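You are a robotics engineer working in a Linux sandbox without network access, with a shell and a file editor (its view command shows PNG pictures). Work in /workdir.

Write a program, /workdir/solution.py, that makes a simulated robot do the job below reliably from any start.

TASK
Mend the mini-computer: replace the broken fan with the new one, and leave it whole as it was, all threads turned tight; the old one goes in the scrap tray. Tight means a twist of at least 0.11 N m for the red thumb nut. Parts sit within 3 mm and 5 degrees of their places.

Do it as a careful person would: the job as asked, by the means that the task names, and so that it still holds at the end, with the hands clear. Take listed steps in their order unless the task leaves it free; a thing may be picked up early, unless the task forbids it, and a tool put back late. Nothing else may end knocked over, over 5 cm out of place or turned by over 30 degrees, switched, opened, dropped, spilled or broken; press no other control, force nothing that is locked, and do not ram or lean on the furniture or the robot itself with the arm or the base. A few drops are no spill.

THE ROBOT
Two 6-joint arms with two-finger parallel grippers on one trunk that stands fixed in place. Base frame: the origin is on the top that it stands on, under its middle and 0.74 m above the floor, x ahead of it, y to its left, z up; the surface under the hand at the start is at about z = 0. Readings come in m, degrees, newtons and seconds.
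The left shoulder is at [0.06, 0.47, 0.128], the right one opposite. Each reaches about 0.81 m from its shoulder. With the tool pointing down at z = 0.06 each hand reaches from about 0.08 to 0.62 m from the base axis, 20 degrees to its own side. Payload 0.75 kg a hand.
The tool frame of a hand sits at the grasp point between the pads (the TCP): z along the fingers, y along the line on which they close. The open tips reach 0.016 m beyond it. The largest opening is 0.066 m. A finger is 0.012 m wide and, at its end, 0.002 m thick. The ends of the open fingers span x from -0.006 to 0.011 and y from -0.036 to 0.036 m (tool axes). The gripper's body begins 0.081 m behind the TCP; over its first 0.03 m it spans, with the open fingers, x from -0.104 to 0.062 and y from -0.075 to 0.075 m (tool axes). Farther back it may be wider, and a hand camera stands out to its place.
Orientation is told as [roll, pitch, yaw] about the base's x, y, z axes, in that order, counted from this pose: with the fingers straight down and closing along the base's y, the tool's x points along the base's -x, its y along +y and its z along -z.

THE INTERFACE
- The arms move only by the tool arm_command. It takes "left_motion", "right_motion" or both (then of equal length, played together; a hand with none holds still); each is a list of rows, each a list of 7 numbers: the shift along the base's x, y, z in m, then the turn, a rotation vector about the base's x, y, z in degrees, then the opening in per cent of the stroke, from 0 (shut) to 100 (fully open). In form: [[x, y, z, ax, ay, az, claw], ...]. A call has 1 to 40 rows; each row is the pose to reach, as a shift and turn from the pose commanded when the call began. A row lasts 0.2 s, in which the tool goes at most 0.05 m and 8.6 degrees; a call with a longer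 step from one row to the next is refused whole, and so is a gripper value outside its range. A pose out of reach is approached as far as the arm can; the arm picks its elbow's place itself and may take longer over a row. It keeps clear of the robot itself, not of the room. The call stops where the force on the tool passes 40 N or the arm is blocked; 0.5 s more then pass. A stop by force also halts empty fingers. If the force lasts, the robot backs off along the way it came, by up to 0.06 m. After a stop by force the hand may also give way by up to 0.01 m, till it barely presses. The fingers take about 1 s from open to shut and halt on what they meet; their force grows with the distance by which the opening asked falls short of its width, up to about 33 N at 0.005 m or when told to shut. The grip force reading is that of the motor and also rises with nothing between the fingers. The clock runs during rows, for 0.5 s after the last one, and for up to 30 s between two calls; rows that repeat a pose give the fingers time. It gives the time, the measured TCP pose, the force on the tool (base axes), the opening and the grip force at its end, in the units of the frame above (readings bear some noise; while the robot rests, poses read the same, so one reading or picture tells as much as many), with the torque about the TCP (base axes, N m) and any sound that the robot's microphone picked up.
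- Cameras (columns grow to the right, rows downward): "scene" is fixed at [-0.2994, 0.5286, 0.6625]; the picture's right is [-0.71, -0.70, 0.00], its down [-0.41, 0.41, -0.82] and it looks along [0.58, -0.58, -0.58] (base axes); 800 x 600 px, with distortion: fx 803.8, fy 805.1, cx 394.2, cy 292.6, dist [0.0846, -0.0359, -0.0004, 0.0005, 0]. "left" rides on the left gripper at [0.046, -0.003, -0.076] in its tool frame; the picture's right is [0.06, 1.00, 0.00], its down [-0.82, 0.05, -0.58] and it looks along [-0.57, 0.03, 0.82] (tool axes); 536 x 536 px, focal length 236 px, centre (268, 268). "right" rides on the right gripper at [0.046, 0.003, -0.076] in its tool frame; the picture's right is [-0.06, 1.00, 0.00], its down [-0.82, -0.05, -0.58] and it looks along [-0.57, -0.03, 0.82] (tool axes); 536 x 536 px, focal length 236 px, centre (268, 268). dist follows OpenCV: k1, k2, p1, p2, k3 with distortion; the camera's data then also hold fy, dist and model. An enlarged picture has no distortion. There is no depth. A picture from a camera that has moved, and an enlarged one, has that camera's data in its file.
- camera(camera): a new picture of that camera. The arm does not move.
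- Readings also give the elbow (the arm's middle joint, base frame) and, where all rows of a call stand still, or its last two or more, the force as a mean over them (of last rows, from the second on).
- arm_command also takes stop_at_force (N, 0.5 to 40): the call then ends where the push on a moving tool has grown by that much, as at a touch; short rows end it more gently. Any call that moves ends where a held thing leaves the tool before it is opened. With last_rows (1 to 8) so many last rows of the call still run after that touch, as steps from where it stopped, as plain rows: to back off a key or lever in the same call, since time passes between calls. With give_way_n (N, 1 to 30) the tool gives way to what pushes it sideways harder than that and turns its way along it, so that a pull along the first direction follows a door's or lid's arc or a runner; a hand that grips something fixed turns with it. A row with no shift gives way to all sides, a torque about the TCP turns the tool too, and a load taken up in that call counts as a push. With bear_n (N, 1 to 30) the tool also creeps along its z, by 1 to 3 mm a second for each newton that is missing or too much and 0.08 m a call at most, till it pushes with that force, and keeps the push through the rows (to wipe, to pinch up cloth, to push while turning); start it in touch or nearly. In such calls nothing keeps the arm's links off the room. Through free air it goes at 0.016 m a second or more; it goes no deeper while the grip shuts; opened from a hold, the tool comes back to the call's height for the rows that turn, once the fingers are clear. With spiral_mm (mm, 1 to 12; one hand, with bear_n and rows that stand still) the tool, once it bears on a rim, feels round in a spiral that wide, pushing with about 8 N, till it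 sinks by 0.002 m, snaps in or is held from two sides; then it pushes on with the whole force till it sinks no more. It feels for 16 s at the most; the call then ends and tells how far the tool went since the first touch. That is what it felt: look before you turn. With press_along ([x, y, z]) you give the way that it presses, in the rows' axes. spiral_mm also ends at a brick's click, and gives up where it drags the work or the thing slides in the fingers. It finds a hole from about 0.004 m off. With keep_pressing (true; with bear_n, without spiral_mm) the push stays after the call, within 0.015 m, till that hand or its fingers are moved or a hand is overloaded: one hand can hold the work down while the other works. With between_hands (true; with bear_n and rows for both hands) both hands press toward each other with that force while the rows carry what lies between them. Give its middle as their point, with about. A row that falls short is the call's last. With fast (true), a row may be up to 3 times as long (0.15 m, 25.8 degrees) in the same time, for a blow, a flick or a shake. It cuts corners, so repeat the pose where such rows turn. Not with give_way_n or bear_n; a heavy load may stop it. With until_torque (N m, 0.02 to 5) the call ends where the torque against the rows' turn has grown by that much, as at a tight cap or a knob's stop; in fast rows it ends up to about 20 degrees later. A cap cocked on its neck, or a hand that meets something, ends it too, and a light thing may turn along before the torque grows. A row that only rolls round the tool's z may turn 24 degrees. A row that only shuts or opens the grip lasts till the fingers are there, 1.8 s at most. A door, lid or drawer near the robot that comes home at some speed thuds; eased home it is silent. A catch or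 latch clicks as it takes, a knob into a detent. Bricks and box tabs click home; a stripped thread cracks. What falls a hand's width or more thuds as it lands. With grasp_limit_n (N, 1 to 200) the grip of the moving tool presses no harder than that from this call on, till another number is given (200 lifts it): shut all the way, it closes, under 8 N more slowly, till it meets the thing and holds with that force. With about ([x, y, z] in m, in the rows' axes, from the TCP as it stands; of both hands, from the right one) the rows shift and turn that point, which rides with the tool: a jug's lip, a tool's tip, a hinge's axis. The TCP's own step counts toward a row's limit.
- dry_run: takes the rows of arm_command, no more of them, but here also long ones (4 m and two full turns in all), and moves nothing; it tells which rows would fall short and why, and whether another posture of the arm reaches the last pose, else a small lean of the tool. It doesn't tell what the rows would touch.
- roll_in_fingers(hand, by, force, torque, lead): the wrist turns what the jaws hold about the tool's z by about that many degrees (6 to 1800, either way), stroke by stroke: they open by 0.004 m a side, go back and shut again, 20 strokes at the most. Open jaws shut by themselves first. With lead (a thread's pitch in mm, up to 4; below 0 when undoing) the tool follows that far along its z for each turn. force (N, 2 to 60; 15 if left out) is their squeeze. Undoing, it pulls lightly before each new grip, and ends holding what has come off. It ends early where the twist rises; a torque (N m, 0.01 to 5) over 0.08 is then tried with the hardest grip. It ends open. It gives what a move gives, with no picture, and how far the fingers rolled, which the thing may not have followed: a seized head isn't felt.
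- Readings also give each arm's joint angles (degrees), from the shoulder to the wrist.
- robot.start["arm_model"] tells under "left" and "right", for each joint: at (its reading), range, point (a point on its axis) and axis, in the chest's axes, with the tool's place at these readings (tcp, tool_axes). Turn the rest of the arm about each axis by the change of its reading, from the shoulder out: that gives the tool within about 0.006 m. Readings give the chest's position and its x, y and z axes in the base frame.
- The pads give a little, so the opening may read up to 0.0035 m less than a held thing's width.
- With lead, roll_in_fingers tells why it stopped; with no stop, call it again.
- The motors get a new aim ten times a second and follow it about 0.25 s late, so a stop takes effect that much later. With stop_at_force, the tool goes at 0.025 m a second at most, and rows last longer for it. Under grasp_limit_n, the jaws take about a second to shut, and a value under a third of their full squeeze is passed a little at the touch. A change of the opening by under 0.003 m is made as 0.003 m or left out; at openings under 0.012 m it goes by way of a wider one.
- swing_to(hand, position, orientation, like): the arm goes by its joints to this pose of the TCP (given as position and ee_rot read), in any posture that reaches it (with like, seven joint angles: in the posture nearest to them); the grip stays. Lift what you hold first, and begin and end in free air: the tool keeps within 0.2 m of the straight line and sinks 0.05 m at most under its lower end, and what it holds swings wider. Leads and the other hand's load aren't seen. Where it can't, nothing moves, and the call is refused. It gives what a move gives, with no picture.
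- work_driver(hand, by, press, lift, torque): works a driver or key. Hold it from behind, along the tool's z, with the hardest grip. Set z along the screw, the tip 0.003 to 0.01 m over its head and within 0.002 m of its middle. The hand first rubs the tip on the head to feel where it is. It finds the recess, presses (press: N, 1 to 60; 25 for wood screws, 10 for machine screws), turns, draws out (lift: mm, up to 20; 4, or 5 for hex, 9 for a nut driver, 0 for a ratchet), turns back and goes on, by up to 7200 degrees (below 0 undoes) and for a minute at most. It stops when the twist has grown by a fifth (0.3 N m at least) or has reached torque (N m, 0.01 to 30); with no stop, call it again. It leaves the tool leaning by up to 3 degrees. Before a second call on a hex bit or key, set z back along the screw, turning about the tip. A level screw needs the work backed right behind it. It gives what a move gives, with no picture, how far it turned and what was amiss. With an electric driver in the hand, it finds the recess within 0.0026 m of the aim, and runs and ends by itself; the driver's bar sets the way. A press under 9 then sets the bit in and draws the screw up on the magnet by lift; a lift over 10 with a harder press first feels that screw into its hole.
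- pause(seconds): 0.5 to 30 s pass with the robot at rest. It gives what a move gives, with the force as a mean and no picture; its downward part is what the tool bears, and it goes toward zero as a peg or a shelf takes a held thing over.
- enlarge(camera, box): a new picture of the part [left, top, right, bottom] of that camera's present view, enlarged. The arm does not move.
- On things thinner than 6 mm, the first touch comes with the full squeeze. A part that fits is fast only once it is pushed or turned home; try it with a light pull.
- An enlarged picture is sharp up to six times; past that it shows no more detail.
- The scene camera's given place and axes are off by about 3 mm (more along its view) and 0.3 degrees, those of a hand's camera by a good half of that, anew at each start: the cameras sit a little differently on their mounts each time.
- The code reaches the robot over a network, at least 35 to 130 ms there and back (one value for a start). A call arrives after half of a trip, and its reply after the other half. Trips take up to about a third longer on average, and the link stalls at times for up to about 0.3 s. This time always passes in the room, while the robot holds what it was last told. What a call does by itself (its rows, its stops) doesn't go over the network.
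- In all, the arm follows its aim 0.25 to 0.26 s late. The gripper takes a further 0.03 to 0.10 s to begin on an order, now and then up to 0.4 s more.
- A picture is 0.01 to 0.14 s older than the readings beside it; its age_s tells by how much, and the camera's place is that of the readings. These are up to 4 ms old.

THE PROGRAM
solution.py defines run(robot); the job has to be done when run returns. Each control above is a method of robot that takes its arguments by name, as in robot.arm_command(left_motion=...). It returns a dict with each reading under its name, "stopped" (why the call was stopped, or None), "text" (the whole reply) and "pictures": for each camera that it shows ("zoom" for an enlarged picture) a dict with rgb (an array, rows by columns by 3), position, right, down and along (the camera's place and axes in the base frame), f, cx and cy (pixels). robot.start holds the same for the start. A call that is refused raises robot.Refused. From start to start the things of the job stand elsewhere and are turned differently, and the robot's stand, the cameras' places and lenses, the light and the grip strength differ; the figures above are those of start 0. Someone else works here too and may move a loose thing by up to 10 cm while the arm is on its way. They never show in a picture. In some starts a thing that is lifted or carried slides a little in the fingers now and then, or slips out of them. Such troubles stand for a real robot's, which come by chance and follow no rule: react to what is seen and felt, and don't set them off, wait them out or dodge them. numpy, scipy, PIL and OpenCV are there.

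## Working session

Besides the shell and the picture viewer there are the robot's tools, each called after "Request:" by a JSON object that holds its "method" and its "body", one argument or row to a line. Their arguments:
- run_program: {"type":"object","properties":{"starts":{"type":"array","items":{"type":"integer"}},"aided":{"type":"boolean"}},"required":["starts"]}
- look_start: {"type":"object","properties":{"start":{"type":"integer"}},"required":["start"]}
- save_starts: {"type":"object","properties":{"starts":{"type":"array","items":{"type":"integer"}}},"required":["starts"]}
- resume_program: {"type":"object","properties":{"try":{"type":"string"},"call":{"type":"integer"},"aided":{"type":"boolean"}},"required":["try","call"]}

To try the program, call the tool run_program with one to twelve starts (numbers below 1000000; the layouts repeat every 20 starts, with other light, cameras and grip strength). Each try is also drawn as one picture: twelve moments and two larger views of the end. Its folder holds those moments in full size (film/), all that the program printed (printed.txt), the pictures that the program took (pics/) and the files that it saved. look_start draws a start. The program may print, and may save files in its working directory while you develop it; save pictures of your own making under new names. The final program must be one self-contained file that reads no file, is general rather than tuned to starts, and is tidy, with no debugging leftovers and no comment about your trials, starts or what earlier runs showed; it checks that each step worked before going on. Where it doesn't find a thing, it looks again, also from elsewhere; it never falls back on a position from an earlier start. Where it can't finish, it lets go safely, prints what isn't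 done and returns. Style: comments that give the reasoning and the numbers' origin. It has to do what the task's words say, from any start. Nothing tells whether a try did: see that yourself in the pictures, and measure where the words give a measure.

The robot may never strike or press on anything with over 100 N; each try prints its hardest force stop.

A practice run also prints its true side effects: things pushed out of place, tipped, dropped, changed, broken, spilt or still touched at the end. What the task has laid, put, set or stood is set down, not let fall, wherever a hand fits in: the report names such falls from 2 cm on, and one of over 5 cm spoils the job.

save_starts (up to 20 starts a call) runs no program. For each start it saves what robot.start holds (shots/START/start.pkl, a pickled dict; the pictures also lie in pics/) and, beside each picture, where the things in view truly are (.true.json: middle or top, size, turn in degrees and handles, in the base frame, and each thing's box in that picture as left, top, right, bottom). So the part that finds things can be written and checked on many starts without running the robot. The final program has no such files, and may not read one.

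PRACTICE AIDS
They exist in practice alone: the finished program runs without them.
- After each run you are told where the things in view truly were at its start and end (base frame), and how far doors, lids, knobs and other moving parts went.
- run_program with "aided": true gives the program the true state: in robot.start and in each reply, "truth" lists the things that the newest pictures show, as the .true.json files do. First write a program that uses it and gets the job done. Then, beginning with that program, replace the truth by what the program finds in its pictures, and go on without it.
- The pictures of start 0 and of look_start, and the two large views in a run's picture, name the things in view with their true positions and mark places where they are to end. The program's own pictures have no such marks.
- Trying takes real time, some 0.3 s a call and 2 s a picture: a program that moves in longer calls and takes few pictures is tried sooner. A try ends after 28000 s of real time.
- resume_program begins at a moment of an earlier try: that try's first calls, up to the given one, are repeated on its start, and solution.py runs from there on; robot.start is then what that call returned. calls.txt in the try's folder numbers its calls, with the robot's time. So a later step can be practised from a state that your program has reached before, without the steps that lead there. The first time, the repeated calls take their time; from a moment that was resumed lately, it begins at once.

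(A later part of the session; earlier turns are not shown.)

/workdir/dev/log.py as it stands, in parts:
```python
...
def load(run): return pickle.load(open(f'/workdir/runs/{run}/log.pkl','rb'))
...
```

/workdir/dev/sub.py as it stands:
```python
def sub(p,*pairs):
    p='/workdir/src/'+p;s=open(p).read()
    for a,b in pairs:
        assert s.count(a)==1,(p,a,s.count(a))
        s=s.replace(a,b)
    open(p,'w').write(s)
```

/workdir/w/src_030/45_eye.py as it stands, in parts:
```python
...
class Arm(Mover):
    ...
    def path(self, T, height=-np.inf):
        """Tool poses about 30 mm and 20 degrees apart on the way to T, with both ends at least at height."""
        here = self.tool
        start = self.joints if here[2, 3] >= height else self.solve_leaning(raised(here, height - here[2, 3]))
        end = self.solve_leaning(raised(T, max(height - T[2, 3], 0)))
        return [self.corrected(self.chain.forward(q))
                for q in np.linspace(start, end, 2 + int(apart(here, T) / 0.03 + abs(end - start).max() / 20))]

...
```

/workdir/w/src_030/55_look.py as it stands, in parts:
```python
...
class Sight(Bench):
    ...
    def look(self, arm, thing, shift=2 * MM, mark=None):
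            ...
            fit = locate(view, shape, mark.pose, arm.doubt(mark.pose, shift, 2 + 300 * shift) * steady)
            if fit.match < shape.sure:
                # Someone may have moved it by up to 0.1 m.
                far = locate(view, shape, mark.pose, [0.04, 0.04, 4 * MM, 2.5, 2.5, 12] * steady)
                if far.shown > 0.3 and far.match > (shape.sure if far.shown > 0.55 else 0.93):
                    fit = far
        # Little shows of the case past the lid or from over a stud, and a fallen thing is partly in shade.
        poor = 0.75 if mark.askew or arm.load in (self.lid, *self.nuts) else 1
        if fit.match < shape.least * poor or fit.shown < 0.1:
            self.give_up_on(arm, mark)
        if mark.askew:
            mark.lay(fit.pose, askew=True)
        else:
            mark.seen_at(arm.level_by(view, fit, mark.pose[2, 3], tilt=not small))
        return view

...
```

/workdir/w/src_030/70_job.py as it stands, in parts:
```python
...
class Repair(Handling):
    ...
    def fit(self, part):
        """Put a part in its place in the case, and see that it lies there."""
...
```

```bash
cd /workdir; cat src/10_geo.py src/30_kin.py src/40_arm.py src/45_eye.py
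```

```text
import copy
from contextlib import suppress
from functools import partial

import cv2
import numpy as np
from numpy.linalg import inv, norm
from scipy.spatial.transform import Rotation

MM = 0.001
UP = np.array([0.0, 0.0, 1.0])


# ---------------------------------------------------------------- poses (4 x 4; m and degrees)

def pose(position=(0, 0, 0), turn=(0, 0, 0)):
    """The pose with this position and this rotation vector."""
    T = np.eye(4)
    T[:3, :3] = Rotation.from_rotvec(np.array(turn, float), degrees=True).as_matrix()
    T[:3, 3] = position
    return T


def from_axes(axes, position):
    """The pose nearest to three rounded axes."""
    u, _, v = np.linalg.svd(np.array(axes, float).T)
    T = pose(position)
    T[:3, :3] = u @ v
    return T


def flat(x, y, z, yaw):
    return pose((x, y, z), (0, 0, yaw))


def spun(yaw):
    return flat(0, 0, 0, yaw)


def raised(T, dz):
    return pose((0, 0, dz)) @ T


def drawn_back(T, distance):
    """Tool pose T, drawn back along the fingers."""
    return T @ pose((0, 0, -distance))


def apply(T, points):
    return np.asarray(points) @ T[:3, :3].T + T[:3, 3]


def turn_of(R):
    return Rotation.from_matrix(R[:3, :3]).as_rotvec(degrees=True)


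def gap(A, B):
    """The shift and the turn, in base axes, that take pose A to pose B."""
    return np.r_[B[:3, 3] - A[:3, 3], turn_of(B[:3, :3] @ A[:3, :3].T)]


def moved(T, step):
    """The inverse of gap: T after that shift, and that turn about its own origin."""
    out = pose(T[:3, 3] + step[:3], step[3:])
    out[:3, :3] = out[:3, :3] @ T[:3, :3]
    return out


def angle_about(axis, a, b):
    """The angle about an axis from vector a to vector b."""
    return np.degrees(np.arctan2(np.cross(a, b) @ axis, a @ b - (a @ axis) * (b @ axis)))


def yaw_of(T):
    return np.degrees(np.arctan2(T[1, 0] - T[0, 1], T[0, 0] + T[1, 1]))


def tilt_of(T):
    return np.degrees(np.arccos(np.clip(T[2, 2], -1, 1)))


def levelled(T, z):
    return flat(T[0, 3], T[1, 3], z, yaw_of(T))


def wrap(angle, period=360.0):
    return (angle + period / 2) % period - period / 2


def apart(A, B):
    return norm(A[:2, 3] - B[:2, 3])


# The tool's axes with the fingers straight down and no yaw.
FINGERS_DOWN = np.diag([-1.0, 1.0, -1.0, 1.0])
UPSIDE_DOWN = pose(turn=(180, 0, 0))



# ---------------------------------------------------------------- the arms' kinematics

class Chain:
    """An arm's six joints (the model's third is fixed); angles in degrees."""

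    def __init__(self, model, chest):
        self.used = [i for i, (low, high) in enumerate(model["range"]) if high > low]
        self.at, self.range = (np.array(model[k], float)[self.used] for k in ("at", "range"))
        # The elbow is straight at 11 degrees, and at 170 it folds the hand against the shoulder.
        # With the wrist straight, two joints line up and would spin for the smallest move.
        self.range[2], self.range[4, 0] = (20, 162), 15
        self.axis = np.array(model["axis"], float)[self.used]
        self.axis /= norm(self.axis, axis=1, keepdims=True)
        self.point = np.array(model["point"])[self.used] + chest
        self.tool = from_axes(model["tool_axes"], np.array(model["tcp"]) + chest)

    def frames(self, q):
        """The tool's pose, and each joint's axis and a point on it."""
        T, axes, points = np.eye(4), [], []
        turns = Rotation.from_rotvec(self.axis * (q - self.at)[:, None], degrees=True).as_matrix()
        for R, axis, point in zip(turns, self.axis, self.point):
            axes.append(T[:3, :3] @ axis)
            points.append(apply(T, point))
            step = np.eye(4)
            step[:3, :3], step[:3, 3] = R, point - R @ point
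            T = T @ step
        return T @ self.tool, np.array(axes), np.array(points)

    def forward(self, q):
        return self.frames(q)[0]

    def inverse(self, T):
        """The angles that give pose T with the elbow up, or None. The roll may lie outside its range.
        The first three joints place the wrist, and the other three turn the tool about it."""
        (shoulder, elbow, wrist), change = self.point[[1, 2, 4]], T @ inv(self.tool)
        upper, fore, reach = elbow - shoulder, wrist - elbow, apply(change, wrist) - shoulder
        cos = (reach @ reach - upper @ upper - fore @ fore) / (2 * norm(upper) * norm(fore))
        q = self.at.copy()
        q[0] += angle_about(self.axis[0], wrist - shoulder, reach)
        q[2] += np.degrees(np.arccos(np.clip(cos, -1, 1))) - angle_about(self.axis[2], upper, fore)
        _, axes, points = self.frames(q)
        q[1] += angle_about(axes[1], points[4] - shoulder, reach)
        for joint, pointer in ((3, self.axis[5]), (4, self.axis[5]), (5, self.axis[4])):
            tool, axes, _ = self.frames(q)
            now = (tool @ inv(self.tool))[:3, :3] @ pointer
            q[joint] = wrap(q[joint] + angle_about(axes[joint], now, change[:3, :3] @ pointer))
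        return q if (np.clip(q, *self.range.T) == q)[:5].all() else None


# ---------------------------------------------------------------- moving an arm

class Mishap(Exception):
    """A step didn't work, but may be tried again."""


class Link:
    """The robot with its latest readings and the sounds so far."""

    def __init__(self, robot):
        self.robot, self.reading, self.heard = robot, dict(robot.start), ""

    def call(self, control, **arguments):
        reply = getattr(self.robot, control)(**arguments)
        self.reading.update(reply)
        self.heard += str(reply.get("heard") or "")
        return reply


# How far each joint trails its aim through friction, in degrees; refined while the arm moves.
FRICTION = np.array([0.15, 0.8, 0.4, 0.17, 0.17, 0.15])
# Any move also ends about 0.5 mm and 0.15 degrees off by chance; this is as much for each joint.
SCATTER = np.array([0.1, 0.14, 0.2, 0.16, 0.2, 0.15])


class Mover:
    """Brings an arm's read pose to where it is wanted.

    A joint comes to rest short of its aim by its sag under gravity plus its friction against the
    way it came. Both are estimated after each free move, and the next aim leads by as much."""

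    def __init__(self, link, side):
        self.link, self.side = link, side
        self.chain = Chain(link.reading["arm_model"][side], np.array(link.reading["chest position"]))
        self.lag = np.c_[np.zeros(6), FRICTION]
        self.lag_spread = np.array([np.diag([1.0, (0.3 * f) ** 2]) for f in FRICTION])
        self.command = pose(self.value("position")) @ FINGERS_DOWN
        self.command_known = False
        self.opening = STROKE

    def value(self, name):
        return self.link.reading[f"{self.side}_{name}"]

    @property
    def read(self):
        T = pose(self.value("position"))
        T[:3, :3] = Rotation.from_euler("xyz", self.value("ee_rot"), degrees=True).as_matrix()
        return T @ FINGERS_DOWN

    @property
    def joints(self):
        """The angles as they follow from the read pose, which is told more finely than they are."""
        told, exact = np.array(self.value("joint angles"), float)[self.chain.used], self.chain.inverse(self.read)
        return told if exact is None or abs(exact - told).max() > 3 else exact

    def send(self, poses, **options):
        """Command these poses, one to a row, in as few calls as may be. Gives the last reply."""
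        while True:
            # A rotation vector from the call's first pose is only unique below half a turn.
            rows = []
            for T in poses[:40]:
                step = gap(self.command, T)
                if norm(step[3:]) > 165:
                    break
                rows.append([*step.tolist(), float(100 * self.opening / STROKE)])
            reply = self.link.call("arm_command", **{f"{self.side}_motion": rows}, **options)
            fell_short = "out of reach" in reply["text"]
            if reply["stopped"] or fell_short:
                self.command = self.chain.forward(self.joints + self.lag[:, 0])
                self.command_known = False
                self.lag_spread[:, 0, 0] += 0.3
                if not reply["stopped"]:
                    self.get_in_step()
                    raise Mishap(f"the {self.side} arm fell short of a pose")
                return reply
            self.command, poses = poses[len(rows) - 1], poses[len(rows):]
            if not poses:
                return reply

    def drive(self, q, step=0.03, free=True, sink=0.0, **options):
        """Move the joints evenly to q, with the tool going about step (m) in a row. Unless it is
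        free, it may touch something. sink lowers the aim."""
        start = self.joints
        way = np.sign(q - start) * (abs(q - start) > 0.3 * SCATTER)
        lead = self.lag[:, 0] + way * self.lag[:, 1]
        length = norm(gap(self.chain.forward(start), self.chain.forward(q))[:3])
        poses = [self.command]
        for share in np.linspace(0, 1, 2 + int(max(length / step, abs(q - start).max() / 7)))[1:]:
            last = poses[-1]
            leg = gap(last, raised(self.chain.forward(start + share * (q - start) + lead), -sink))
            rows = 1 + int(max(norm(leg[:3]) / 0.048, norm(leg[3:]) / 8.4))
            poses += [moved(last, leg * (k + 1) / rows) for k in range(rows)]
        reply = self.send(poses[1:], **options)
        if free and not reply["stopped"]:
            self.learn(start, way, q + lead)
        return reply

    def learn(self, start, way, aim):
        """One Kalman step on each joint's sag and friction."""
        now = self.joints
        travel = abs(now - start)
        for j in range(6):
            came = way[j] or np.sign(now[j] - start[j]) * (travel[j] > 0.15)
            # The load on the joints changes with the whole posture.
            drift = min(1.0, 0.03 + 0.025 * travel[1:5].max() + 0.002 * travel[5]) * FRICTION[j]
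            self.lag_spread[j] += np.diag([drift + 0.01, 0.2 * drift]) ** 2
            if came:
                h, P = np.array([1.0, came]), self.lag_spread[j]
                gain = P @ h / (h @ P @ h + SCATTER[j] ** 2)
                self.lag[j] += gain * (aim[j] - now[j] - h @ self.lag[j])
                self.lag_spread[j] = P - np.outer(gain, h @ P)
        self.lag = np.c_[np.clip(self.lag[:, 0], -5, 5), np.clip(self.lag[:, 1], 0.6 * FRICTION, 1.6 * FRICTION)]

    def get_in_step(self):
        """After a stop the commanded pose is only roughly known; a swing on the spot sets it."""
        if not self.command_known:
            T = self.chain.forward(self.joints + self.lag[:, 0])
            angles = Rotation.from_matrix((T @ FINGERS_DOWN)[:3, :3]).as_euler("xyz", degrees=True)
            try:
                reply = self.link.call("swing_to", hand=self.side, position=T[:3, 3].tolist(),
                                       orientation=angles.tolist(), like=list(self.value("joint angles")))
            except self.link.robot.Refused:
                return
            self.command, self.command_known = T, not reply["stopped"]
            self.lag_spread[:, 0, 0] += 0.3

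    def relax(self, sink=0.0):
        """Aim each joint at where it is, so that none is on the point of slipping."""
        return self.drive(self.joints, free=False, sink=sink)

    def roll(self, angle, pace=23.0, **options):
        """Turn the last joint alone, anticlockwise as seen from above."""
        rows = 1 + int(abs(angle) / pace)
        return self.send([self.command @ spun(-angle * (k + 1) / rows) for k in range(rows)], **options)

    def set_fingers(self, opening, **options):
        self.opening = min(opening, STROKE)
        self.send([self.command], **options)
        return self.value("grip_width")


# The part of a hand camera's picture that holds the finger tips and what lies between them.
CLOSE_UP = [118, 30, 418, 330]
# The wrist is 0.2 m behind the TCP, and the arm is straight when it is 0.605 m from the shoulder.
WRIST, STRETCH = 0.2, 0.598
# So this is how far out an arm can work on the case with its fingers straight down.
REACH = 0.57
# The roll joint ends at 175 degrees.
ROLL = 165


class ArmError:
    """What was measured at one place: the tool's true height and tilt (about and across the arm's
    line) less the read ones, with the doubt in both."""

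    def __init__(self, place, value, height_doubt, tilt_doubt):
        self.place, self.value = place, value
        self.height_doubt, self.tilt_doubt = height_doubt, tilt_doubt

    def way_to(self, T):
        """How far the TCP and the wrist have to go from this place to T."""
        change = T - self.place
        return norm([apart(self.place, T), 0.5 * change[2, 3], WRIST * norm(change[:3, 2])])


class Arm(Mover):
    """An arm that corrects its read pose by what its own camera sees.

    The tool truly lies some millimetres and degrees from where it is read, by an error that
    changes little within one work place. Its sideways part cancels, because each thing is seen by
    the hand that takes it. Its height and tilt are measured on things that rest level."""

    def __init__(self, link, side):
        super().__init__(link, side)
        self.shoulder = pose(self.chain.point[0] * [1, 1, 0])
        self.home = flat(0.30, 0.9 * self.shoulder[1, 3], 0.25, 0) @ FINGERS_DOWN
        # grip is the load's pose in the tool frame.
        self.load, self.grip, self.grip_seen = None, np.eye(4), False
        self.error = ArmError(self.read, np.zeros(3), 4 * MM, 2.5)
        self.errors = [self.error]
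        # The camera sits a little differently on its mount each time; the fingers show how.
        picture = link.reading["pictures"][side]
        told_mount = inv(self.read) @ View.told_pose(picture)
        fingers = refine(View(picture, told_mount), finger_edges(self.value("grip_width")),
                         np.eye(4), 6 * MM, [2 * MM] * 3 + [0.2] * 3)
        self.mount = inv(fingers.pose) @ told_mount

    def error_axes(self, T):
        """Turns an error's value into a step for moved."""
        out = (T[:3, 3] - self.shoulder[:3, 3]) * [1, 1, 0] / apart(T, self.shoulder)
        return np.array([[*UP, 0, 0, 0], [0, 0, 0, *out], [0, 0, 0, *np.cross(UP, out)]]).T

    def corrected(self, T, sign=1):
        return moved(T, sign * self.error_axes(T) @ self.error.value)

    @property
    def tool(self):
        return self.corrected(self.read)

    def recall_error(self, T):
        self.error = min(self.errors, key=lambda error: error.way_to(T))

    def reaches(self, T, margin=0.0):
        return 0.2 < apart(T, self.shoulder) < REACH - margin

    def within(self, T, reach):
        """T, drawn in toward the shoulder if it lies beyond this reach."""
        inward = (self.shoulder - T)[:3, 3] * [1, 1, 0]
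        return pose(inward * max(1 - reach / norm(inward), 0)) @ T

    def stretch(self, T):
        return norm(drawn_back(self.corrected(T, -1), WRIST)[:3, 3] - self.chain.point[1])

    def solve(self, T):
        """The joint angles for tool pose T, or None."""
        if self.stretch(T) > STRETCH:
            return None
        return self.chain.inverse(self.corrected(T, -1))

    def solve_leaning(self, T):
        """As solve, with the fingers leaning by as much as the arm's reach or its wrist calls for."""
        for lean in sorted((*range(6), *range(6, 46, 3), *range(-45, 0, 5)), key=abs):
            q = self.solve(moved(T, -lean * self.error_axes(T)[:, 2]))
            if q is not None:
                # Near its end the roll joint falls short, rather than go round the other way.
                side = self.joints[5] if abs(self.joints[5]) > ROLL - 30 else q[5]
                return q if abs(q[5]) < ROLL + 6 else np.r_[q[:5], np.sign(side) * (ROLL + 6)]
        raise Mishap(f"a pose is out of the {self.side} arm's reach")

    def path(self, T, height=-np.inf):
        """Tool poses about 30 mm and 20 degrees apart on the way to T, with both ends at least at height."""
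        here = self.tool
        start = self.joints if here[2, 3] >= height else self.solve_leaning(raised(here, height - here[2, 3]))
        end = self.solve_leaning(raised(T, max(height - T[2, 3], 0)))
        return [self.corrected(self.chain.forward(q))
                for q in np.linspace(start, end, 2 + int(apart(here, T) / 0.03 + abs(end - start).max() / 20))]

    def go(self, T, **options):
        return self.drive(self.solve_leaning(T), **options)

    def send(self, poses, **options):
        start = self.tool
        reply = super().send(poses, **options)
        if self.load and self.value("grip_width") < 0.6 * self.load.width:
            # The arm stops a quarter of a second late, so the part lies back along its way.
            part, self.load = self.load, None
            back = (start - self.tool)[:3, 3]
            back *= min(1, 0.045 / (norm(back) + MM))
            part.lay(levelled(pose(back) @ self.tool @ self.grip, 0))
            raise Missing(part, "slipped out of the fingers")
        if reply["stopped"] and "until_torque" not in options:
            raise Mishap(f"the {self.side} arm was stopped ({reply['stopped']})")
        return reply

    def settle(self, T, tolerance, lever=0.03, height=MM):
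        """Go to T, anew till nothing within lever of the TCP is off sideways by over tolerance.
        Each try comes from behind, so that the joints' friction acts the same way each time.
        It ends early if the tool presses on something."""
        idle = self.value("ft_force")[2]
        for _ in range(6):
            if self.value("ft_force")[2] > max(idle, 0) + 12:
                break
            miss = gap(np.eye(4), inv(T) @ self.tool)
            sideways = np.hypot(norm(miss[:2]), np.radians(miss[5]) * lever)
            if sideways < tolerance and abs(miss[2]) < height and norm(miss[3:]) < 1.2:
                break
            if miss[2] > -4 * MM:
                self.go(drawn_back(T, 6 * MM), step=0.01)
            self.go(T, step=0.01)

    def lower(self, T, above, below, up=UP):
        """Lower the tool in steps from above over T until it touches something, to below under T
        at the most. Gives how far over T it stands.

        The arm gives 1 mm for 2 to 6 N, so a touch shows as a shortfall or as a growing force. In
        free air the force reading wanders by up to 4 N."""
        idle = None
        for height in np.arange(above, -below - 2.9 * MM, -3 * MM):
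            self.go(pose(height * up) @ T, free=False)
            over, push = (self.tool - T)[:3, 3] @ up, self.value("ft_force") @ up
            idle = push if idle is None else idle
            if over - height > 3.5 * MM or push - idle > (4 if over - height > 1.5 * MM else 10):
                break
        return over

    def view(self, box=None):
        """A picture from where the hand is, with the fingers marked as hiding the room."""
        reply = (self.link.call("enlarge", camera=self.side, box=box) if box
                 else self.link.call("camera", camera=self.side))
        picture, = reply["pictures"].values()
        # The picture's own place is off by an error of its own, so the tool's pose is used instead.
        tool = self.tool
        view = View(picture, tool @ self.mount)
        # The pads sink into a load, which then hides them.
        for body in finger_bodies(max(self.load.width + MM if self.load else 0, self.value("grip_width"))):
            view.hide(apply(tool, body))
        if self.load:
            self.inspect_load(view, tool)
        return view

    def hide_in(self, view):
        """Mark the arm, whose links are 50 mm thick, as hiding the room from the scene camera."""
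        joints, cube = self.chain.frames(self.joints)[2], np.mgrid[-1:2:2, -1:2:2, -1:2:2].reshape(3, -1).T
        for a, b in zip(joints[1:], joints[2:]):
            view.hide(np.vstack([a + 0.025 * cube, b + 0.025 * cube]))
        view.hide(apply(self.tool, HAND_POINTS * [0.7, 0.7, 1]))

    def inspect_load(self, view, tool):
        """Measure how the load sits in the fingers, and mark it as hiding the room."""
        shape, fits = self.load.shape, []
        for slack in (1, 4, 10):
            doubt = [min(slack, 5) * MM] * 3 + [0.7 * slack] * 3
            fits.append(locate(view, shape, tool @ self.grip, np.array(doubt)))
            if fits[-1].match > shape.sure:
                break
        # A wider search has to do clearly better, since it has more to go wrong on.
        fit = fits[np.argmax([fit.match * 0.87 ** i for i, fit in enumerate(fits)])]
        self.grip_seen = fit.match > 0.65 * shape.sure
        if self.grip_seen:
            self.grip = inv(tool) @ fit.pose
        view.hide(apply(tool @ self.grip, shape.body))

    def doubt(self, T, shift, turn):
        """The doubt in a thing at T as this hand sees it. The error changes by about 1 mm and
        0.3 degrees for each 50 mm that the hand has gone since it was measured."""
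        way = self.error.way_to(self.read)
        tilt = np.hypot(self.error.tilt_doubt, 6 * way)
        height = norm([self.error.height_doubt, 0.02 * way, np.radians(tilt) * apart(T, self.read)])
        return np.array([shift, shift, height, tilt, tilt, turn])

    def level_by(self, view, fit, height, tilt=True):
        """Correct the arm's error and the view so that the fitted thing lies at its height and,
        with tilt, level. Gives the thing's pose."""
        tool, spread = view.pose @ inv(self.mount), np.sqrt(np.diag(fit.spread))
        step = np.r_[0, 0, 0, np.degrees(np.cross(fit.pose[:3, 2], UP)) * tilt]
        step[2] = height - (moved(tool, step) @ inv(tool) @ fit.pose)[2, 3]
        view.pose = moved(tool, step) @ self.mount
        tilt_doubt = max(*spread[3:5], 0.3) if tilt else self.doubt(tool, 0, 0)[3]
        height_doubt = max(spread[2], 0.5 * MM, np.radians(tilt_doubt) * apart(tool, fit.pose))
        value = self.error.value + step @ self.error_axes(tool)
        self.error = ArmError(tool, value, height_doubt, tilt_doubt)
        self.errors = [e for e in self.errors if e.way_to(tool) > 0.04] + [self.error]
        return levelled(moved(tool, step) @ inv(tool) @ fit.pose, height)
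```

```bash
cd /workdir; cat src/50_bench.py
```

```text
# ---------------------------------------------------------------- the things

class Missing(Mishap):
    """A thing isn't where it was thought to be."""

    def __init__(self, thing, what="isn't where it was"):
        super().__init__(f"the {thing.name} {what}")
        thing.lost = True


class Thing:
    """A thing that lies on the bench, or on another thing with which it then moves. It is askew
    when it lies at a slant or on something where it doesn't belong."""

    def __init__(self, name, shape):
        self.name, self.shape = name, shape
        # Till it is found, it counts as lying off the bench.
        self.lay(pose((2, 0, 0)))
        self.lost, self.was_seen, self.searches = True, False, 0

    @property
    def pose(self):
        return self.on.pose @ self.local if self.on else self.local

    def lay(self, local, on=None, askew=False):
        self.local, self.on, self.askew = local, on, askew
        self.lost, self.was_seen = False, True

    def seen_at(self, T):
        if self.on:
            self.on.seen_at(T @ inv(self.local))
        else:
            self.lay(T)

    def relief(self, points, margin):
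        """Its height at these points, or 0 beside it. It is taken as wider by margin."""
        T, blocks = self.pose, self.shape.blocks
        if self.askew:
            cloud = apply(T, self.shape.cloud)
            low, high = cloud.min(0), cloud.max(0)
            T, blocks = pose((low + high) / 2 * [1, 1, 0]), np.array([[0, 0, *(high - low)[:2] / 2, high[2]]])
        off = abs(apply(inv(T), points)[..., None, :2] - blocks[:, :2])
        return ((off < blocks[:, 2:4] + margin).all(-1) * (T[2, 3] + blocks[:, 4])).max(-1)


class Part(Thing):
    """A thing that is taken. Sizes are given in mm.

    shapes tell how it looks: the first when it lies level, the others when it has fallen.
    holds give the width between the pads, the finger tips' height and how far off its middle it can
    be taken; the last is for when it lies upside down. entry is how far over its seat it first
    meets the case, and thread how far it is screwed down from that seat."""

    def __init__(self, name, shapes, holds, seat, entry, thread=0.0):
        self.shapes, self.holds = shapes, np.array(holds) * MM
        super().__init__(name, shapes[0])
        self.seat, self.entry, self.thread = pose(np.array(seat) * MM), entry * MM, thread
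        # Whether it was found to be snapped in or screwed tight.
        self.fast = False
        # The tool poses in which it couldn't be taken since it fell.
        self.failures = []

    def lay(self, local, on=None, askew=False):
        super().lay(local, on, askew)
        self.flipped = tilt_of(local) > 120
        # A nut that stands upright looks the same wherever that is.
        self.shape = self.shapes[1 if askew and (self.shape.period or tilt_of(local) > 15) else 0]
        self.width, self.tips, self.play = self.holds[-1 if self.flipped else 0]

    @property
    def opening(self):
        """The fingers' opening on their way to it; there is less room round a fallen part."""
        return min(self.width + (12 if self.askew else 18) * MM, STROKE)

    def grasp(self, yaw, lean=0, aside=0):
        """The tool's pose in the part's frame, leaning about the line on which the fingers close.
        The pads' middle is 2.5 mm from the TCP, but a nut that is turned has to sit on the roll axis.
        Leaning fingers stay higher, to clear the ground, and reach past a nut's widest place."""
        ahead = 2.5 * MM if self.shape.period or lean else 0.3 * MM
        sin = np.sin(np.radians(lean))
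        past, rise = (0, 2.5 * MM) if self.shape.period else (3.5 * MM, 4 * MM)
        face = raised(UPSIDE_DOWN, self.shape.top) if self.flipped else np.eye(4)
        return (face @ flat(0, 0, self.tips + rise * abs(sin), yaw)
                @ pose((aside - past * sin, 0, 0), (0, lean, 0)) @ FINGERS_DOWN @ pose((-ahead, 0, -TIPS)))

    def grasps(self, square):
        """The grasps with their costs, the plainest first. The hand's camera looks along the
        fingers at 27 degrees, so it would lose sight of the part at a greater negative lean."""
        # With its corner toward the hand's camera, the lid leaves two sides of the case in view.
        yaws = np.arange(0, 360, 90 if self.shape.period else 45) + 45 * (self.shape is LID_SHAPE)
        leans = [0] if square else [0, 15, -15, 30, -30, 42, 55, 70, 85]
        asides = {0} if square else {0, self.play, -self.play}
        return sorted(((abs(lean) / 45 + abs(aside) / 0.02, self.grasp(yaw, lean, aside))
                       for yaw in yaws for lean in leans for aside in asides), key=lambda pair: pair[0])


# ---------------------------------------------------------------- the bench, and getting about on it

# The bench top in front of the robot, as a grid of cells.
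CELL = 5 * MM
CELLS = np.mgrid[-20:150, -125:126, 0:1][..., 0].transpose(1, 2, 0) * CELL
# An awkwardness that rules a pose out.
IMPOSSIBLE = 15
# With the TCP this high, the hand clears all that stands within its reach.
CRUISE = 0.19


def at_cells(grid, points):
    i = np.round((points[..., :2] - CELLS[0, 0, :2]) / CELL).astype(int)
    return grid[np.clip(i[..., 0], 0, grid.shape[0] - 1), np.clip(i[..., 1], 0, grid.shape[1] - 1)]


def depth_in(area):
    """How far each cell lies inside an area of cells; it is negative outside."""
    inside, outside = (cv2.distanceTransform(np.uint8(cells), cv2.DIST_L2, 5) for cells in (area, ~area))
    return (inside - outside) * CELL


def cells_from(arm, offset=0):
    return norm(CELLS + offset - arm.shoulder[:3, 3], axis=-1)


class Bench:
    """Where the things are, where there is room, and how a hand gets from place to place."""

    def __init__(self, robot):
        self.link = Link(robot)
        self.arms = [Arm(self.link, side) for side in ("left", "right")]
        self.case, self.tray = Thing("case", CASE_SHAPE), Thing("scrap tray", TRAY_SHAPE)
        # The lid is taken by the round boss in its middle, and the duct by the ring on its square foot.
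        self.lid = Part("lid", [LID_SHAPE] * 2, [(56, 6.5, 0)], (0, 0, 42), 11)
        self.duct = Part("air duct", [DUCT_SHAPE, FALLEN_DUCT_SHAPE], [(47.4, 8, 0), (55, 7, 12)], (0, 0, 32), 4)
        # The finger tips stay 7 mm up a fan, since its seat in the case has a rim.
        fan = [(50, 7, 12), (50, 5, 12)], (0, 0, 24), 3.5
        self.old_fan = Part("broken fan", OLD_FAN_SHAPES, *fan)
        self.new_fan = Part("new fan", NEW_FAN_SHAPES, *fan)
        # A nut's seat is where it rests loose on its thread's start.
        self.nuts = [Part("thumb nut", [NUT_SHAPE, *FALLEN_NUT_SHAPES], [(17.5, 2.5, 0)],
                          (*stud, 50), 3, THREAD) for stud in STUDS]
        for part in (self.lid, self.duct, self.old_fan):
            part.lay(part.seat, self.case)
        for nut in self.nuts:
            nut.lay(raised(nut.seat, -THREAD), self.case)
        self.things = [self.case, self.tray, self.lid, self.duct, self.old_fan, self.new_fan, *self.nuts]
        # The cells that were bare at the last survey, and those that were ever seen bare.
        self.bare, self.ever_bare = np.zeros((2, *CELLS.shape[:2]), bool)
        # How deep each cell lies within what is neither bare nor part of the job.
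        self.strange = np.ones(CELLS.shape[:2])

    def ground(self, points, margin, but=None):
        """The height of the known things at these points, without one and what lies on it."""
        loads = [arm.load for arm in self.arms]
        return np.max([thing.relief(points, margin) for thing in self.things
                       if thing not in loads and not (but and but in (thing, thing.on))], axis=0)

    def clutter(self, points):
        """The height that other things may have at these points. Only their footprint is known, so
        they are taken to rise steeply from 25 mm outside it to the height of a standing leaflet."""
        return np.clip(2.5 * (at_cells(self.strange, points) + 0.025), 0, 0.27)

    def spare_room(self, thing, yaw):
        """For each cell, the room that would be left round a thing put there at this yaw."""
        own_place = (thing.relief(CELLS, 0.025) > 0) & (self.ground(CELLS, 0.025, thing) == 0)
        # The trunk stands at the origin, and a hand needs room beside it.
        free = (self.bare | own_place) & (self.ground(CELLS, 0, thing) == 0) & (norm(CELLS, axis=-1) > 0.085)
        under = np.mgrid[-1:1:5j, -1:1:5j, 0:1].reshape(3, -1).T * thing.shape.body.max(0)
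        return at_cells(depth_in(free), CELLS[:, :, None] + apply(spun(yaw), under)).min(-1) - 0.012

    def spot(self, part, giver, taker):
        """A free place near a part, where giver can set it down and taker work on it, or None."""
        yaw, small = yaw_of(self.case.pose), part is not self.lid
        spare = self.spare_room(part, yaw)
        # The fingers stand out beyond a small part, by up to 28 mm.
        cost = (norm(CELLS - part.pose[:3, 3] * [1, 1, 0], axis=-1)
                - 3 * np.minimum(spare, 0.025 + 0.016 * small) - small * 20 * np.minimum(spare, 0.016))
        cost[spare <= 0] = np.inf
        # A hand that leans gets farther, but what is seated in the case has to be taken squarely.
        for arm, farthest in ((giver, REACH + 0.07 * (not part.on)), (taker, REACH - 0.01)):
            reach = cells_from(arm)
            cost += 2 * np.maximum(reach - 0.48, 0) + 20 * np.maximum(reach - REACH + 0.028, 0)
            cost[(reach < 0.24) | (reach > farthest)] = np.inf
        if giver is taker is self.arms[0]:
            # What both arms reach stays free for handing things over.
            cost += 2 * np.maximum(REACH + part.shape.radius + 0.03 - cells_from(self.arms[1]), 0)
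        return flat(*CELLS.reshape(-1, 3)[cost.argmin()], yaw) if cost.min() < np.inf else None

    def awkwardness(self, arm, T, part, limit=IMPOSSIBLE):
        """How much a tool pose, with the fingers open round a part, crowds the things about it and
        the arm's own limits. Up to about 1 it is comfortable; from limit on it isn't worked out."""
        fingers, hand = apply(T, finger_points(part.opening)), apply(T, HAND_POINTS)
        cost = ((tilt_of(T @ FINGERS_DOWN) / 45) ** 2 + (max(arm.stretch(T) - 0.572, 0) / 0.015) ** 2
                + max(0, *((self.clutter(at) - at[:, 2]).max() for at in (fingers, hand))) / 0.04
                + max(0.06 - norm(hand[:, :2], axis=1).min(), 0) / 0.01)
        if cost < limit:
            cost += max((self.ground(hand, 0.02, part) - hand[:, 2]).max() + 0.01, 0) / 0.003
        for margin, weight in ((0, 3), (2 * MM, 1.5), (5 * MM, 0.5)):
            if cost < limit:
                depth = (self.ground(fingers, margin, part) - fingers[:, 2]).max()
                cost += weight * np.clip(depth / (4 * MM), 0, 1.5)
        q = arm.solve(T) if cost < limit else None
        if q is None or abs(q[5]) > ROLL - 5:
            return np.inf
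        # A joint near the end of its use leaves no room to draw back, or swings far for a small move.
        strain = max(q[2] - 150, 0) / 4 + max(abs(q[3]) - 100, 0) / 15 + max(35 - q[4], 0) / 5
        return cost + 0.3 * (q[5] / ROLL) ** 2 + strain ** 2

    def in_sight(self, arm, T, part):
        """Whether a hand's camera sees a part's middle past the other things on its way to T."""
        line = np.linspace(apply(part.pose, part.shape.body.mean(0)), (drawn_back(T, 0.03) @ arm.mount)[:3, 3], 25)
        return (self.ground(line[2:], 2 * MM, part) < line[2:, 2]).all()

    def safe_height(self, arm, T):
        """How high the TCP has to go to T, so that the hand and its load pass 14 mm over all."""
        points = [finger_points(arm.value("grip_width")), HAND_POINTS]
        points = np.vstack(points + ([apply(arm.grip, arm.load.shape.cloud)] if arm.load else []))
        height = 0.0
        for tool in arm.path(T):
            at = apply(tool, points)
            under = np.maximum(self.ground(at, 0.03), self.clutter(at))
            height = min(max(height, tool[2, 3] + (under - at[:, 2]).max() + 0.014), CRUISE)
        # The TCP dips on the way if a leaning hand swings through the upright.
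        return height + max(0, *(height - tool[2, 3] for tool in arm.path(T, height)))

    def travel(self, arm, T):
        """Take the tool to T over the things on the way, but no higher than they call for."""
        here = arm.tool
        if apart(here, T) > 0.015 or norm(gap(here, T)[3:]) > 10:
            low = self.safe_height(arm, T)
            if here[2, 3] < low:
                arm.go(raised(here, low - here[2, 3]))
            arm.get_in_step()
            if max(here[2, 3], T[2, 3]) > CRUISE + 0.02:
                # The long way from or to home is kept high from end to end.
                end = arm.within(here if T is arm.home else T, 0.48)
                arm.go(raised(end, CRUISE - end[2, 3]))
            arm.recall_error(T)
            if T[2, 3] < low:
                arm.go(raised(T, low - T[2, 3]))
        arm.go(T)

    def go_home(self, arm):
        if norm(gap(arm.tool, arm.home)[:3]) > 0.03:
            self.travel(arm, arm.home)

    def clear_for(self, arm):
        """Only one arm works at a time; the other waits at home."""
        for other in self.arms:
            if other is not arm:
                self.go_home(other)

    def arm_for(self, *places):
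        """The first arm that reaches all these places with its fingers straight down, or None."""
        for margin in (0.025, 0):
            for arm in self.arms:
                if all(arm.reaches(T, margin) for T in places):
                    return arm
        return None

    def nearest_arm(self, T):
        return min(self.arms, key=lambda arm: apart(arm.shoulder, T))
```

```bash
cd /workdir; export OMP_NUM_THREADS=1 OPENBLAS_NUM_THREADS=1; python3 dev/log.py 030_start327 450 462 | cut -c1-220; python3 - <<'E'
import sys;sys.path.insert(0,'/workdir/dev')
from log import *
L=load('030_start327')
last=None
for e in L:
    if e['kind']=='call' and e['truth']:
        for t in e['truth']:
            if t['name']=='air duct':
                c=np.round(np.array(t['centre'])*1e3).astype(int).tolist()
                if c!=last and e['n']>400 and e['n']<520: print(e['n'],c)
                last=c
import glob
for r in sorted(glob.glob('/workdir/runs/030*')+glob.glob('/workdir/runs/029*')):
    L=load(r.split('/')[-1])
    print(r[-8:],[(round(e['match'],2),round(e['shown'],2)) for e in L if e['kind']=='fit' and e['shape']=='CASE_SHAPE' and e['where'].endswith('aim/look') and e['shown']<0.4])
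E
```

```text
450 t583 fit/fetch/overlook/travel l 3 (393.9 146.9 151.2 y-82.1 t2.1) F [0, 0, -3] Tz -0.04 w64.8   
   451 fit#770 fit/fetch/overlook/look CASE (394.2 158.6 -0.1 y-81.7 t0.4) d [1.7, 1.1, -0.1, 0.3, -0.3, 0.3] m0.91 s0.89
   452 fit#772 fit/fetch/check_seat NEW_FAN (393.6 157.7 24.1 y-81.7 t0.2) d [0.1, -0.2, 0.1, -0.2, -0.1, -0.1] m0.97 s1.00
453 t585 take/grip/approach/set_fingers l 1 (393.8 147.3 152.5 y-81.8 t2.1) F [1, 0, -3] Tz -0.01 w64.8   
454 t588 take/grip/approach/travel l 9 (222.5 280.9 86.0 y-82.0 t2.1) F [3, -3, 0] Tz 0.03 w64.8   
455 t588 take/grip/approach/travel l 1 (218.1 281.5 71.6 y-82.3 t2.7) F [2, 0, 2] Tz 0.00 w64.8   
   456 fit#779 take/grip/approach/look DUCT (219.4 282.7 0.0 y-82.3 t0.0) d [0.0, 0.0, 0.0, 0.0, 0.0, 0.0] m0.00 s1.00
   456 fit#780 take/grip/approach/look DUCT (335.7 316.9 0.0 y-80.5 t0.0) d [116.3, 34.2, 0.0, 0.0, 0.0, 1.8] m0.33 s0.82
   456 MISHAP fit/fetch/take/grip/approach/look/give_up_on/__init__ ("the air duct isn't where it was",)
457 t593 recover/empty_hand/let_go/relax l 1 (218.6 280.7 70.4 y-82.2 t2.6) F [1, -2, 1] Tz -0.03 w64.8   
458 t594 recover/empty_hand/let_go l 4 (218.3 280.6 101.6 y-82.2 t2.5) F [1, 0, -3] Tz -0.04 w64.8   
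459 t596 _s/survey/go_home/travel l 3 (217.1 281.2 190.3 y-82.5 t2.3) F [0, 0, -2] Tz -0.01 w64.8   
460 t599 _s/survey/go_home/travel l 12 (300.1 421.9 251.2 y-0.2 t0.1) F [0, -1, -2] Tz 0.00 w64.8   
454 [217, 301, 9]
455 [224, 375, 9]
492 [223, 375, 9]
493 [223, 374, 16]
494 [223, 375, 28]
496 [223, 374, 75]
497 [382, 145, 77]
498 [382, 144, 77]
499 [390, 156, 50]
501 [389, 156, 48]
502 [389, 155, 52]
503 [389, 156, 47]
504 [389, 156, 44]
505 [389, 155, 41]
506 [390, 155, 41]
start300 [(np.float64(0.9), np.float64(0.14)), (np.float64(0.96), np.float64(0.22))]
start301 []
start302 [(np.float64(0.72), np.float64(0.33)), (np.float64(0.73), np.float64(0.31))]
start303 []
start304 [(np.float64(0.57), np.float64(0.31)), (np.float64(0.67), np.float64(0.03)), (np.float64(0.58), np.float64(0.3)), (np.float64(0.3), np.float64(0.05))]
start305 [(np.float64(0.77), np.float64(0.18)), (np.float64(0.92), np.float64(0.23))]
start306 [(np.float64(0.91), np.float64(0.15)), (np.float64(0.94), np.float64(0.22)), (np.float64(0.84), np.float64(0.18)), (np.float64(0.9), np.float64(0.23))]
start307 []
start308 [(np.float64(0.84), np.float64(0.09)), (np.float64(0.83), np.float64(0.16)), (np.float64(0.8), np.float64(0.24)), (np.float64(0.85), np.float64(0.19)), (np.float64(0.91), np.float64(0.26))]
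start309 [(np.float64(0.61), np.float64(0.33)), (np.float64(0.5), np.float64(0.03)), (np.float64(0.76), np.float64(0.31))]
start311 []
start312 [(np.float64(0.76), np.float64(0.38)), (np.float64(0.74), np.float64(0.39)), (np.float64(0.83), np.float64(0.14)), (np.float64(0.9), np.float64(0.22))]
start303 [(np.float64(0.75), np.float64(0.19)), (np.float64(0.96), np.float64(0.25))]
start310 [(np.float64(0.58), np.float64(0.32)), (np.float64(0.3), np.float64(0.05)), (np.float64(0.72), np.float64(0.27))]
start313 [(np.float64(0.56), np.float64(0.32)), (np.float64(0.43), np.float64(0.03)), (np.float64(0.76), np.float64(0.27))]
start314 [(np.float64(0.56), np.float64(0.33)), (np.float64(1.0), np.float64(0.01)), (np.float64(0.79), np.float64(0.26))]
start315 [(np.float64(0.56), np.float64(0.31)), (np.float64(0.75), np.float64(0.02)), (np.float64(0.77), np.float64(0.26))]
start316 [(np.float64(0.84), np.float64(0.17)), (np.float64(0.8), np.float64(0.23))]
start317 [(np.float64(0.8), np.float64(0.4)), (np.float64(0.83), np.float64(0.38)), (np.float64(0.88), np.float64(0.08)), (np.float64(0.77), np.float64(0.12)), (np.float64(0.91), np.float64(0.22)), (np.float64(0.92), np.float64(0.11)), (np.float64(0.96), np.float64(0.21))]
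start318 [(np.float64(0.81), np.float64(0.17)), (np.float64(0.82), np.float64(0.23))]
start319 [(np.float64(0.81), np.float64(0.17)), (np.float64(0.84), np.float64(0.23))]
start321 [(np.float64(0.68), np.float64(0.18)), (np.float64(0.98), np.float64(0.23))]
start327 [(np.float64(0.86), np.float64(0.17)), (np.float64(0.98), np.float64(0.22))]
start331 [(np.float64(0.57), np.float64(0.29)), (np.float64(0.57), np.float64(0.03)), (np.float64(0.72), np.float64(0.25))]
```

```bash
cd /workdir; export OMP_NUM_THREADS=1 OPENBLAS_NUM_THREADS=1; python3 - <<'E'
import sys;sys.path.insert(0,'/workdir/dev')
from log import *
L=load('030_start317')
print([i for i,e in enumerate(L) if e['kind']=='fit' and e['shape']=='CASE_SHAPE' and e['where'].endswith('aim/look') and e['shown']<0.3])
E
python3 dev/fits.py 030_start317 3 400 $(python3 - <<'E'
import sys;sys.path.insert(0,'/workdir/dev')
from log import *
L=load('030_start317')
print(*[i for i,e in enumerate(L) if e['kind']=='fit' and e['shape']=='CASE_SHAPE' and e['where'].endswith('aim/look') and e['shown']<0.3])
E
)
```

```text
[920, 1012, 1023, 1064, 1075]
```

View /workdir/w/o.png

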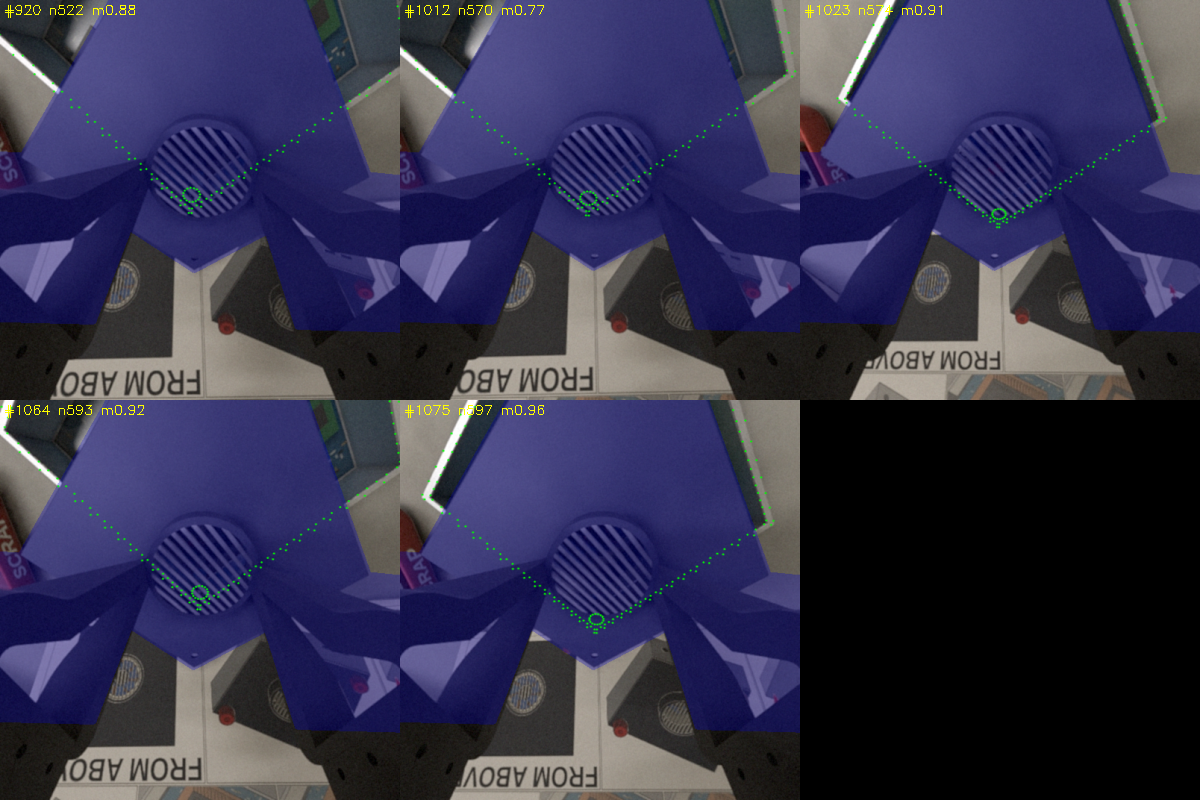

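```bash
cd /workdir; cat > /tmp/e.py <<'E'
from sub import sub
sub('55_look.py',('or fit.shown < 0.1:','or fit.shown < 0.06:'))
E
cd dev; PYTHONPATH=. python3 /tmp/e.py; cd ..; cat dev/exp_drop.py; python3 dev/build.py dev/hook.py dev/exp_drop.py
```

```text
# ---- injected drops (development only)
import zlib
def tr(reply,name): return [(np.round(np.array(t['centre'])*1e3).astype(int).tolist(),t['yaw'],t['tilt']) for t in reply.get('truth') or [] if 'centre' in t and name in t['name']]
_drive2=Mover.drive;_lift=Handling.lift;DROP=dict(left=None,count=0,seen={})
def lift2(self,arm,part):
    rng=DROP['rng'];key=(id(part),bool(part.on));DROP['left']=None
    if key not in DROP['seen'] and not part.askew:
        DROP['seen'][key]=1
        if rng.random()<CHANCE[part.name.split()[-1]] and DROP['count']<MAXDROPS: DROP['left']=int(rng.choice([1,2,2,3,3,4]))
    return _lift(self,arm,part)
Handling.lift=lift2
def drive3(self,q,*a,**k):
    if self.load and DROP['left'] is not None:
        if DROP['left']==0:
            DROP['left']=None;DROP['count']+=1;share=DROP['rng'].uniform(.1,1);q0=self.joints
            _drive2(self,q0+share*(q-q0),*a,**k);part=self.load;T=self.tool@self.grip
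            # the fingers open while the arm goes on a little
            self.opening=min(part.width+.008,STROKE);Mover.send(self,[self.command]*2);self.opening=0
            self.link.call('pause',seconds=.5)
            msg='DROP %s at %s n%d'%(part.name,np.round(T[:3,3]*1e3),_state['n']);print(msg);LOG.append(dict(kind='note',where='drop',text=msg))
            self.go(raised(self.tool,.02));self.send([self.command]*5)
        else: DROP['left']-=1
    return _drive2(self,q,*a,**k)
Mover.drive=drive3
_note=Sight.note
def note2(self,part,T):
    _note(self,part,T);msg='NOTED %s c%s tilt %.0f on %s askew %s | true %s n%d'%(part.name,np.round(apply(T,[0,0,part.shape.top/2])*1e3),tilt_of(T),part.on and part.on.name,part.askew,tr(self.link.reading,part.name.split()[-1] if 'fan' not in part.name else part.name),_state['n']);print(msg);LOG.append(dict(kind='note',where='note',text=msg))
Sight.note=note2
CHANCE=dict(nut=.3,lid=.35,duct=.35,fan=.8);MAXDROPS=4
def _run(robot):
    DROP['rng']=np.random.default_rng(zlib.crc32(robot.start['pictures']['scene']['rgb'].tobytes()))
    repair,mishaps,shaken=Repair(robot),0,False
    for _ in range(80):
        steps=repair.open_steps()
        if not steps or mishaps>14+DROP['count'] or time.time()-_T0>4200: break
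        name,step=('clearing up',repair.recover) if shaken else steps[0]
        try: step();shaken=False
        except (Mishap,robot.Refused) as mishap:
            print(f"While {name}: {mishap}. n{_state['n']}");mishaps,shaken=mishaps+1,True
    for arm in repair.arms: repair.withdraw(arm)
    left=[name for name,_ in repair.open_steps()]
    print("Not done: "+", ".join(left)+"." if left else "The fan is replaced.")
2226 lines
```

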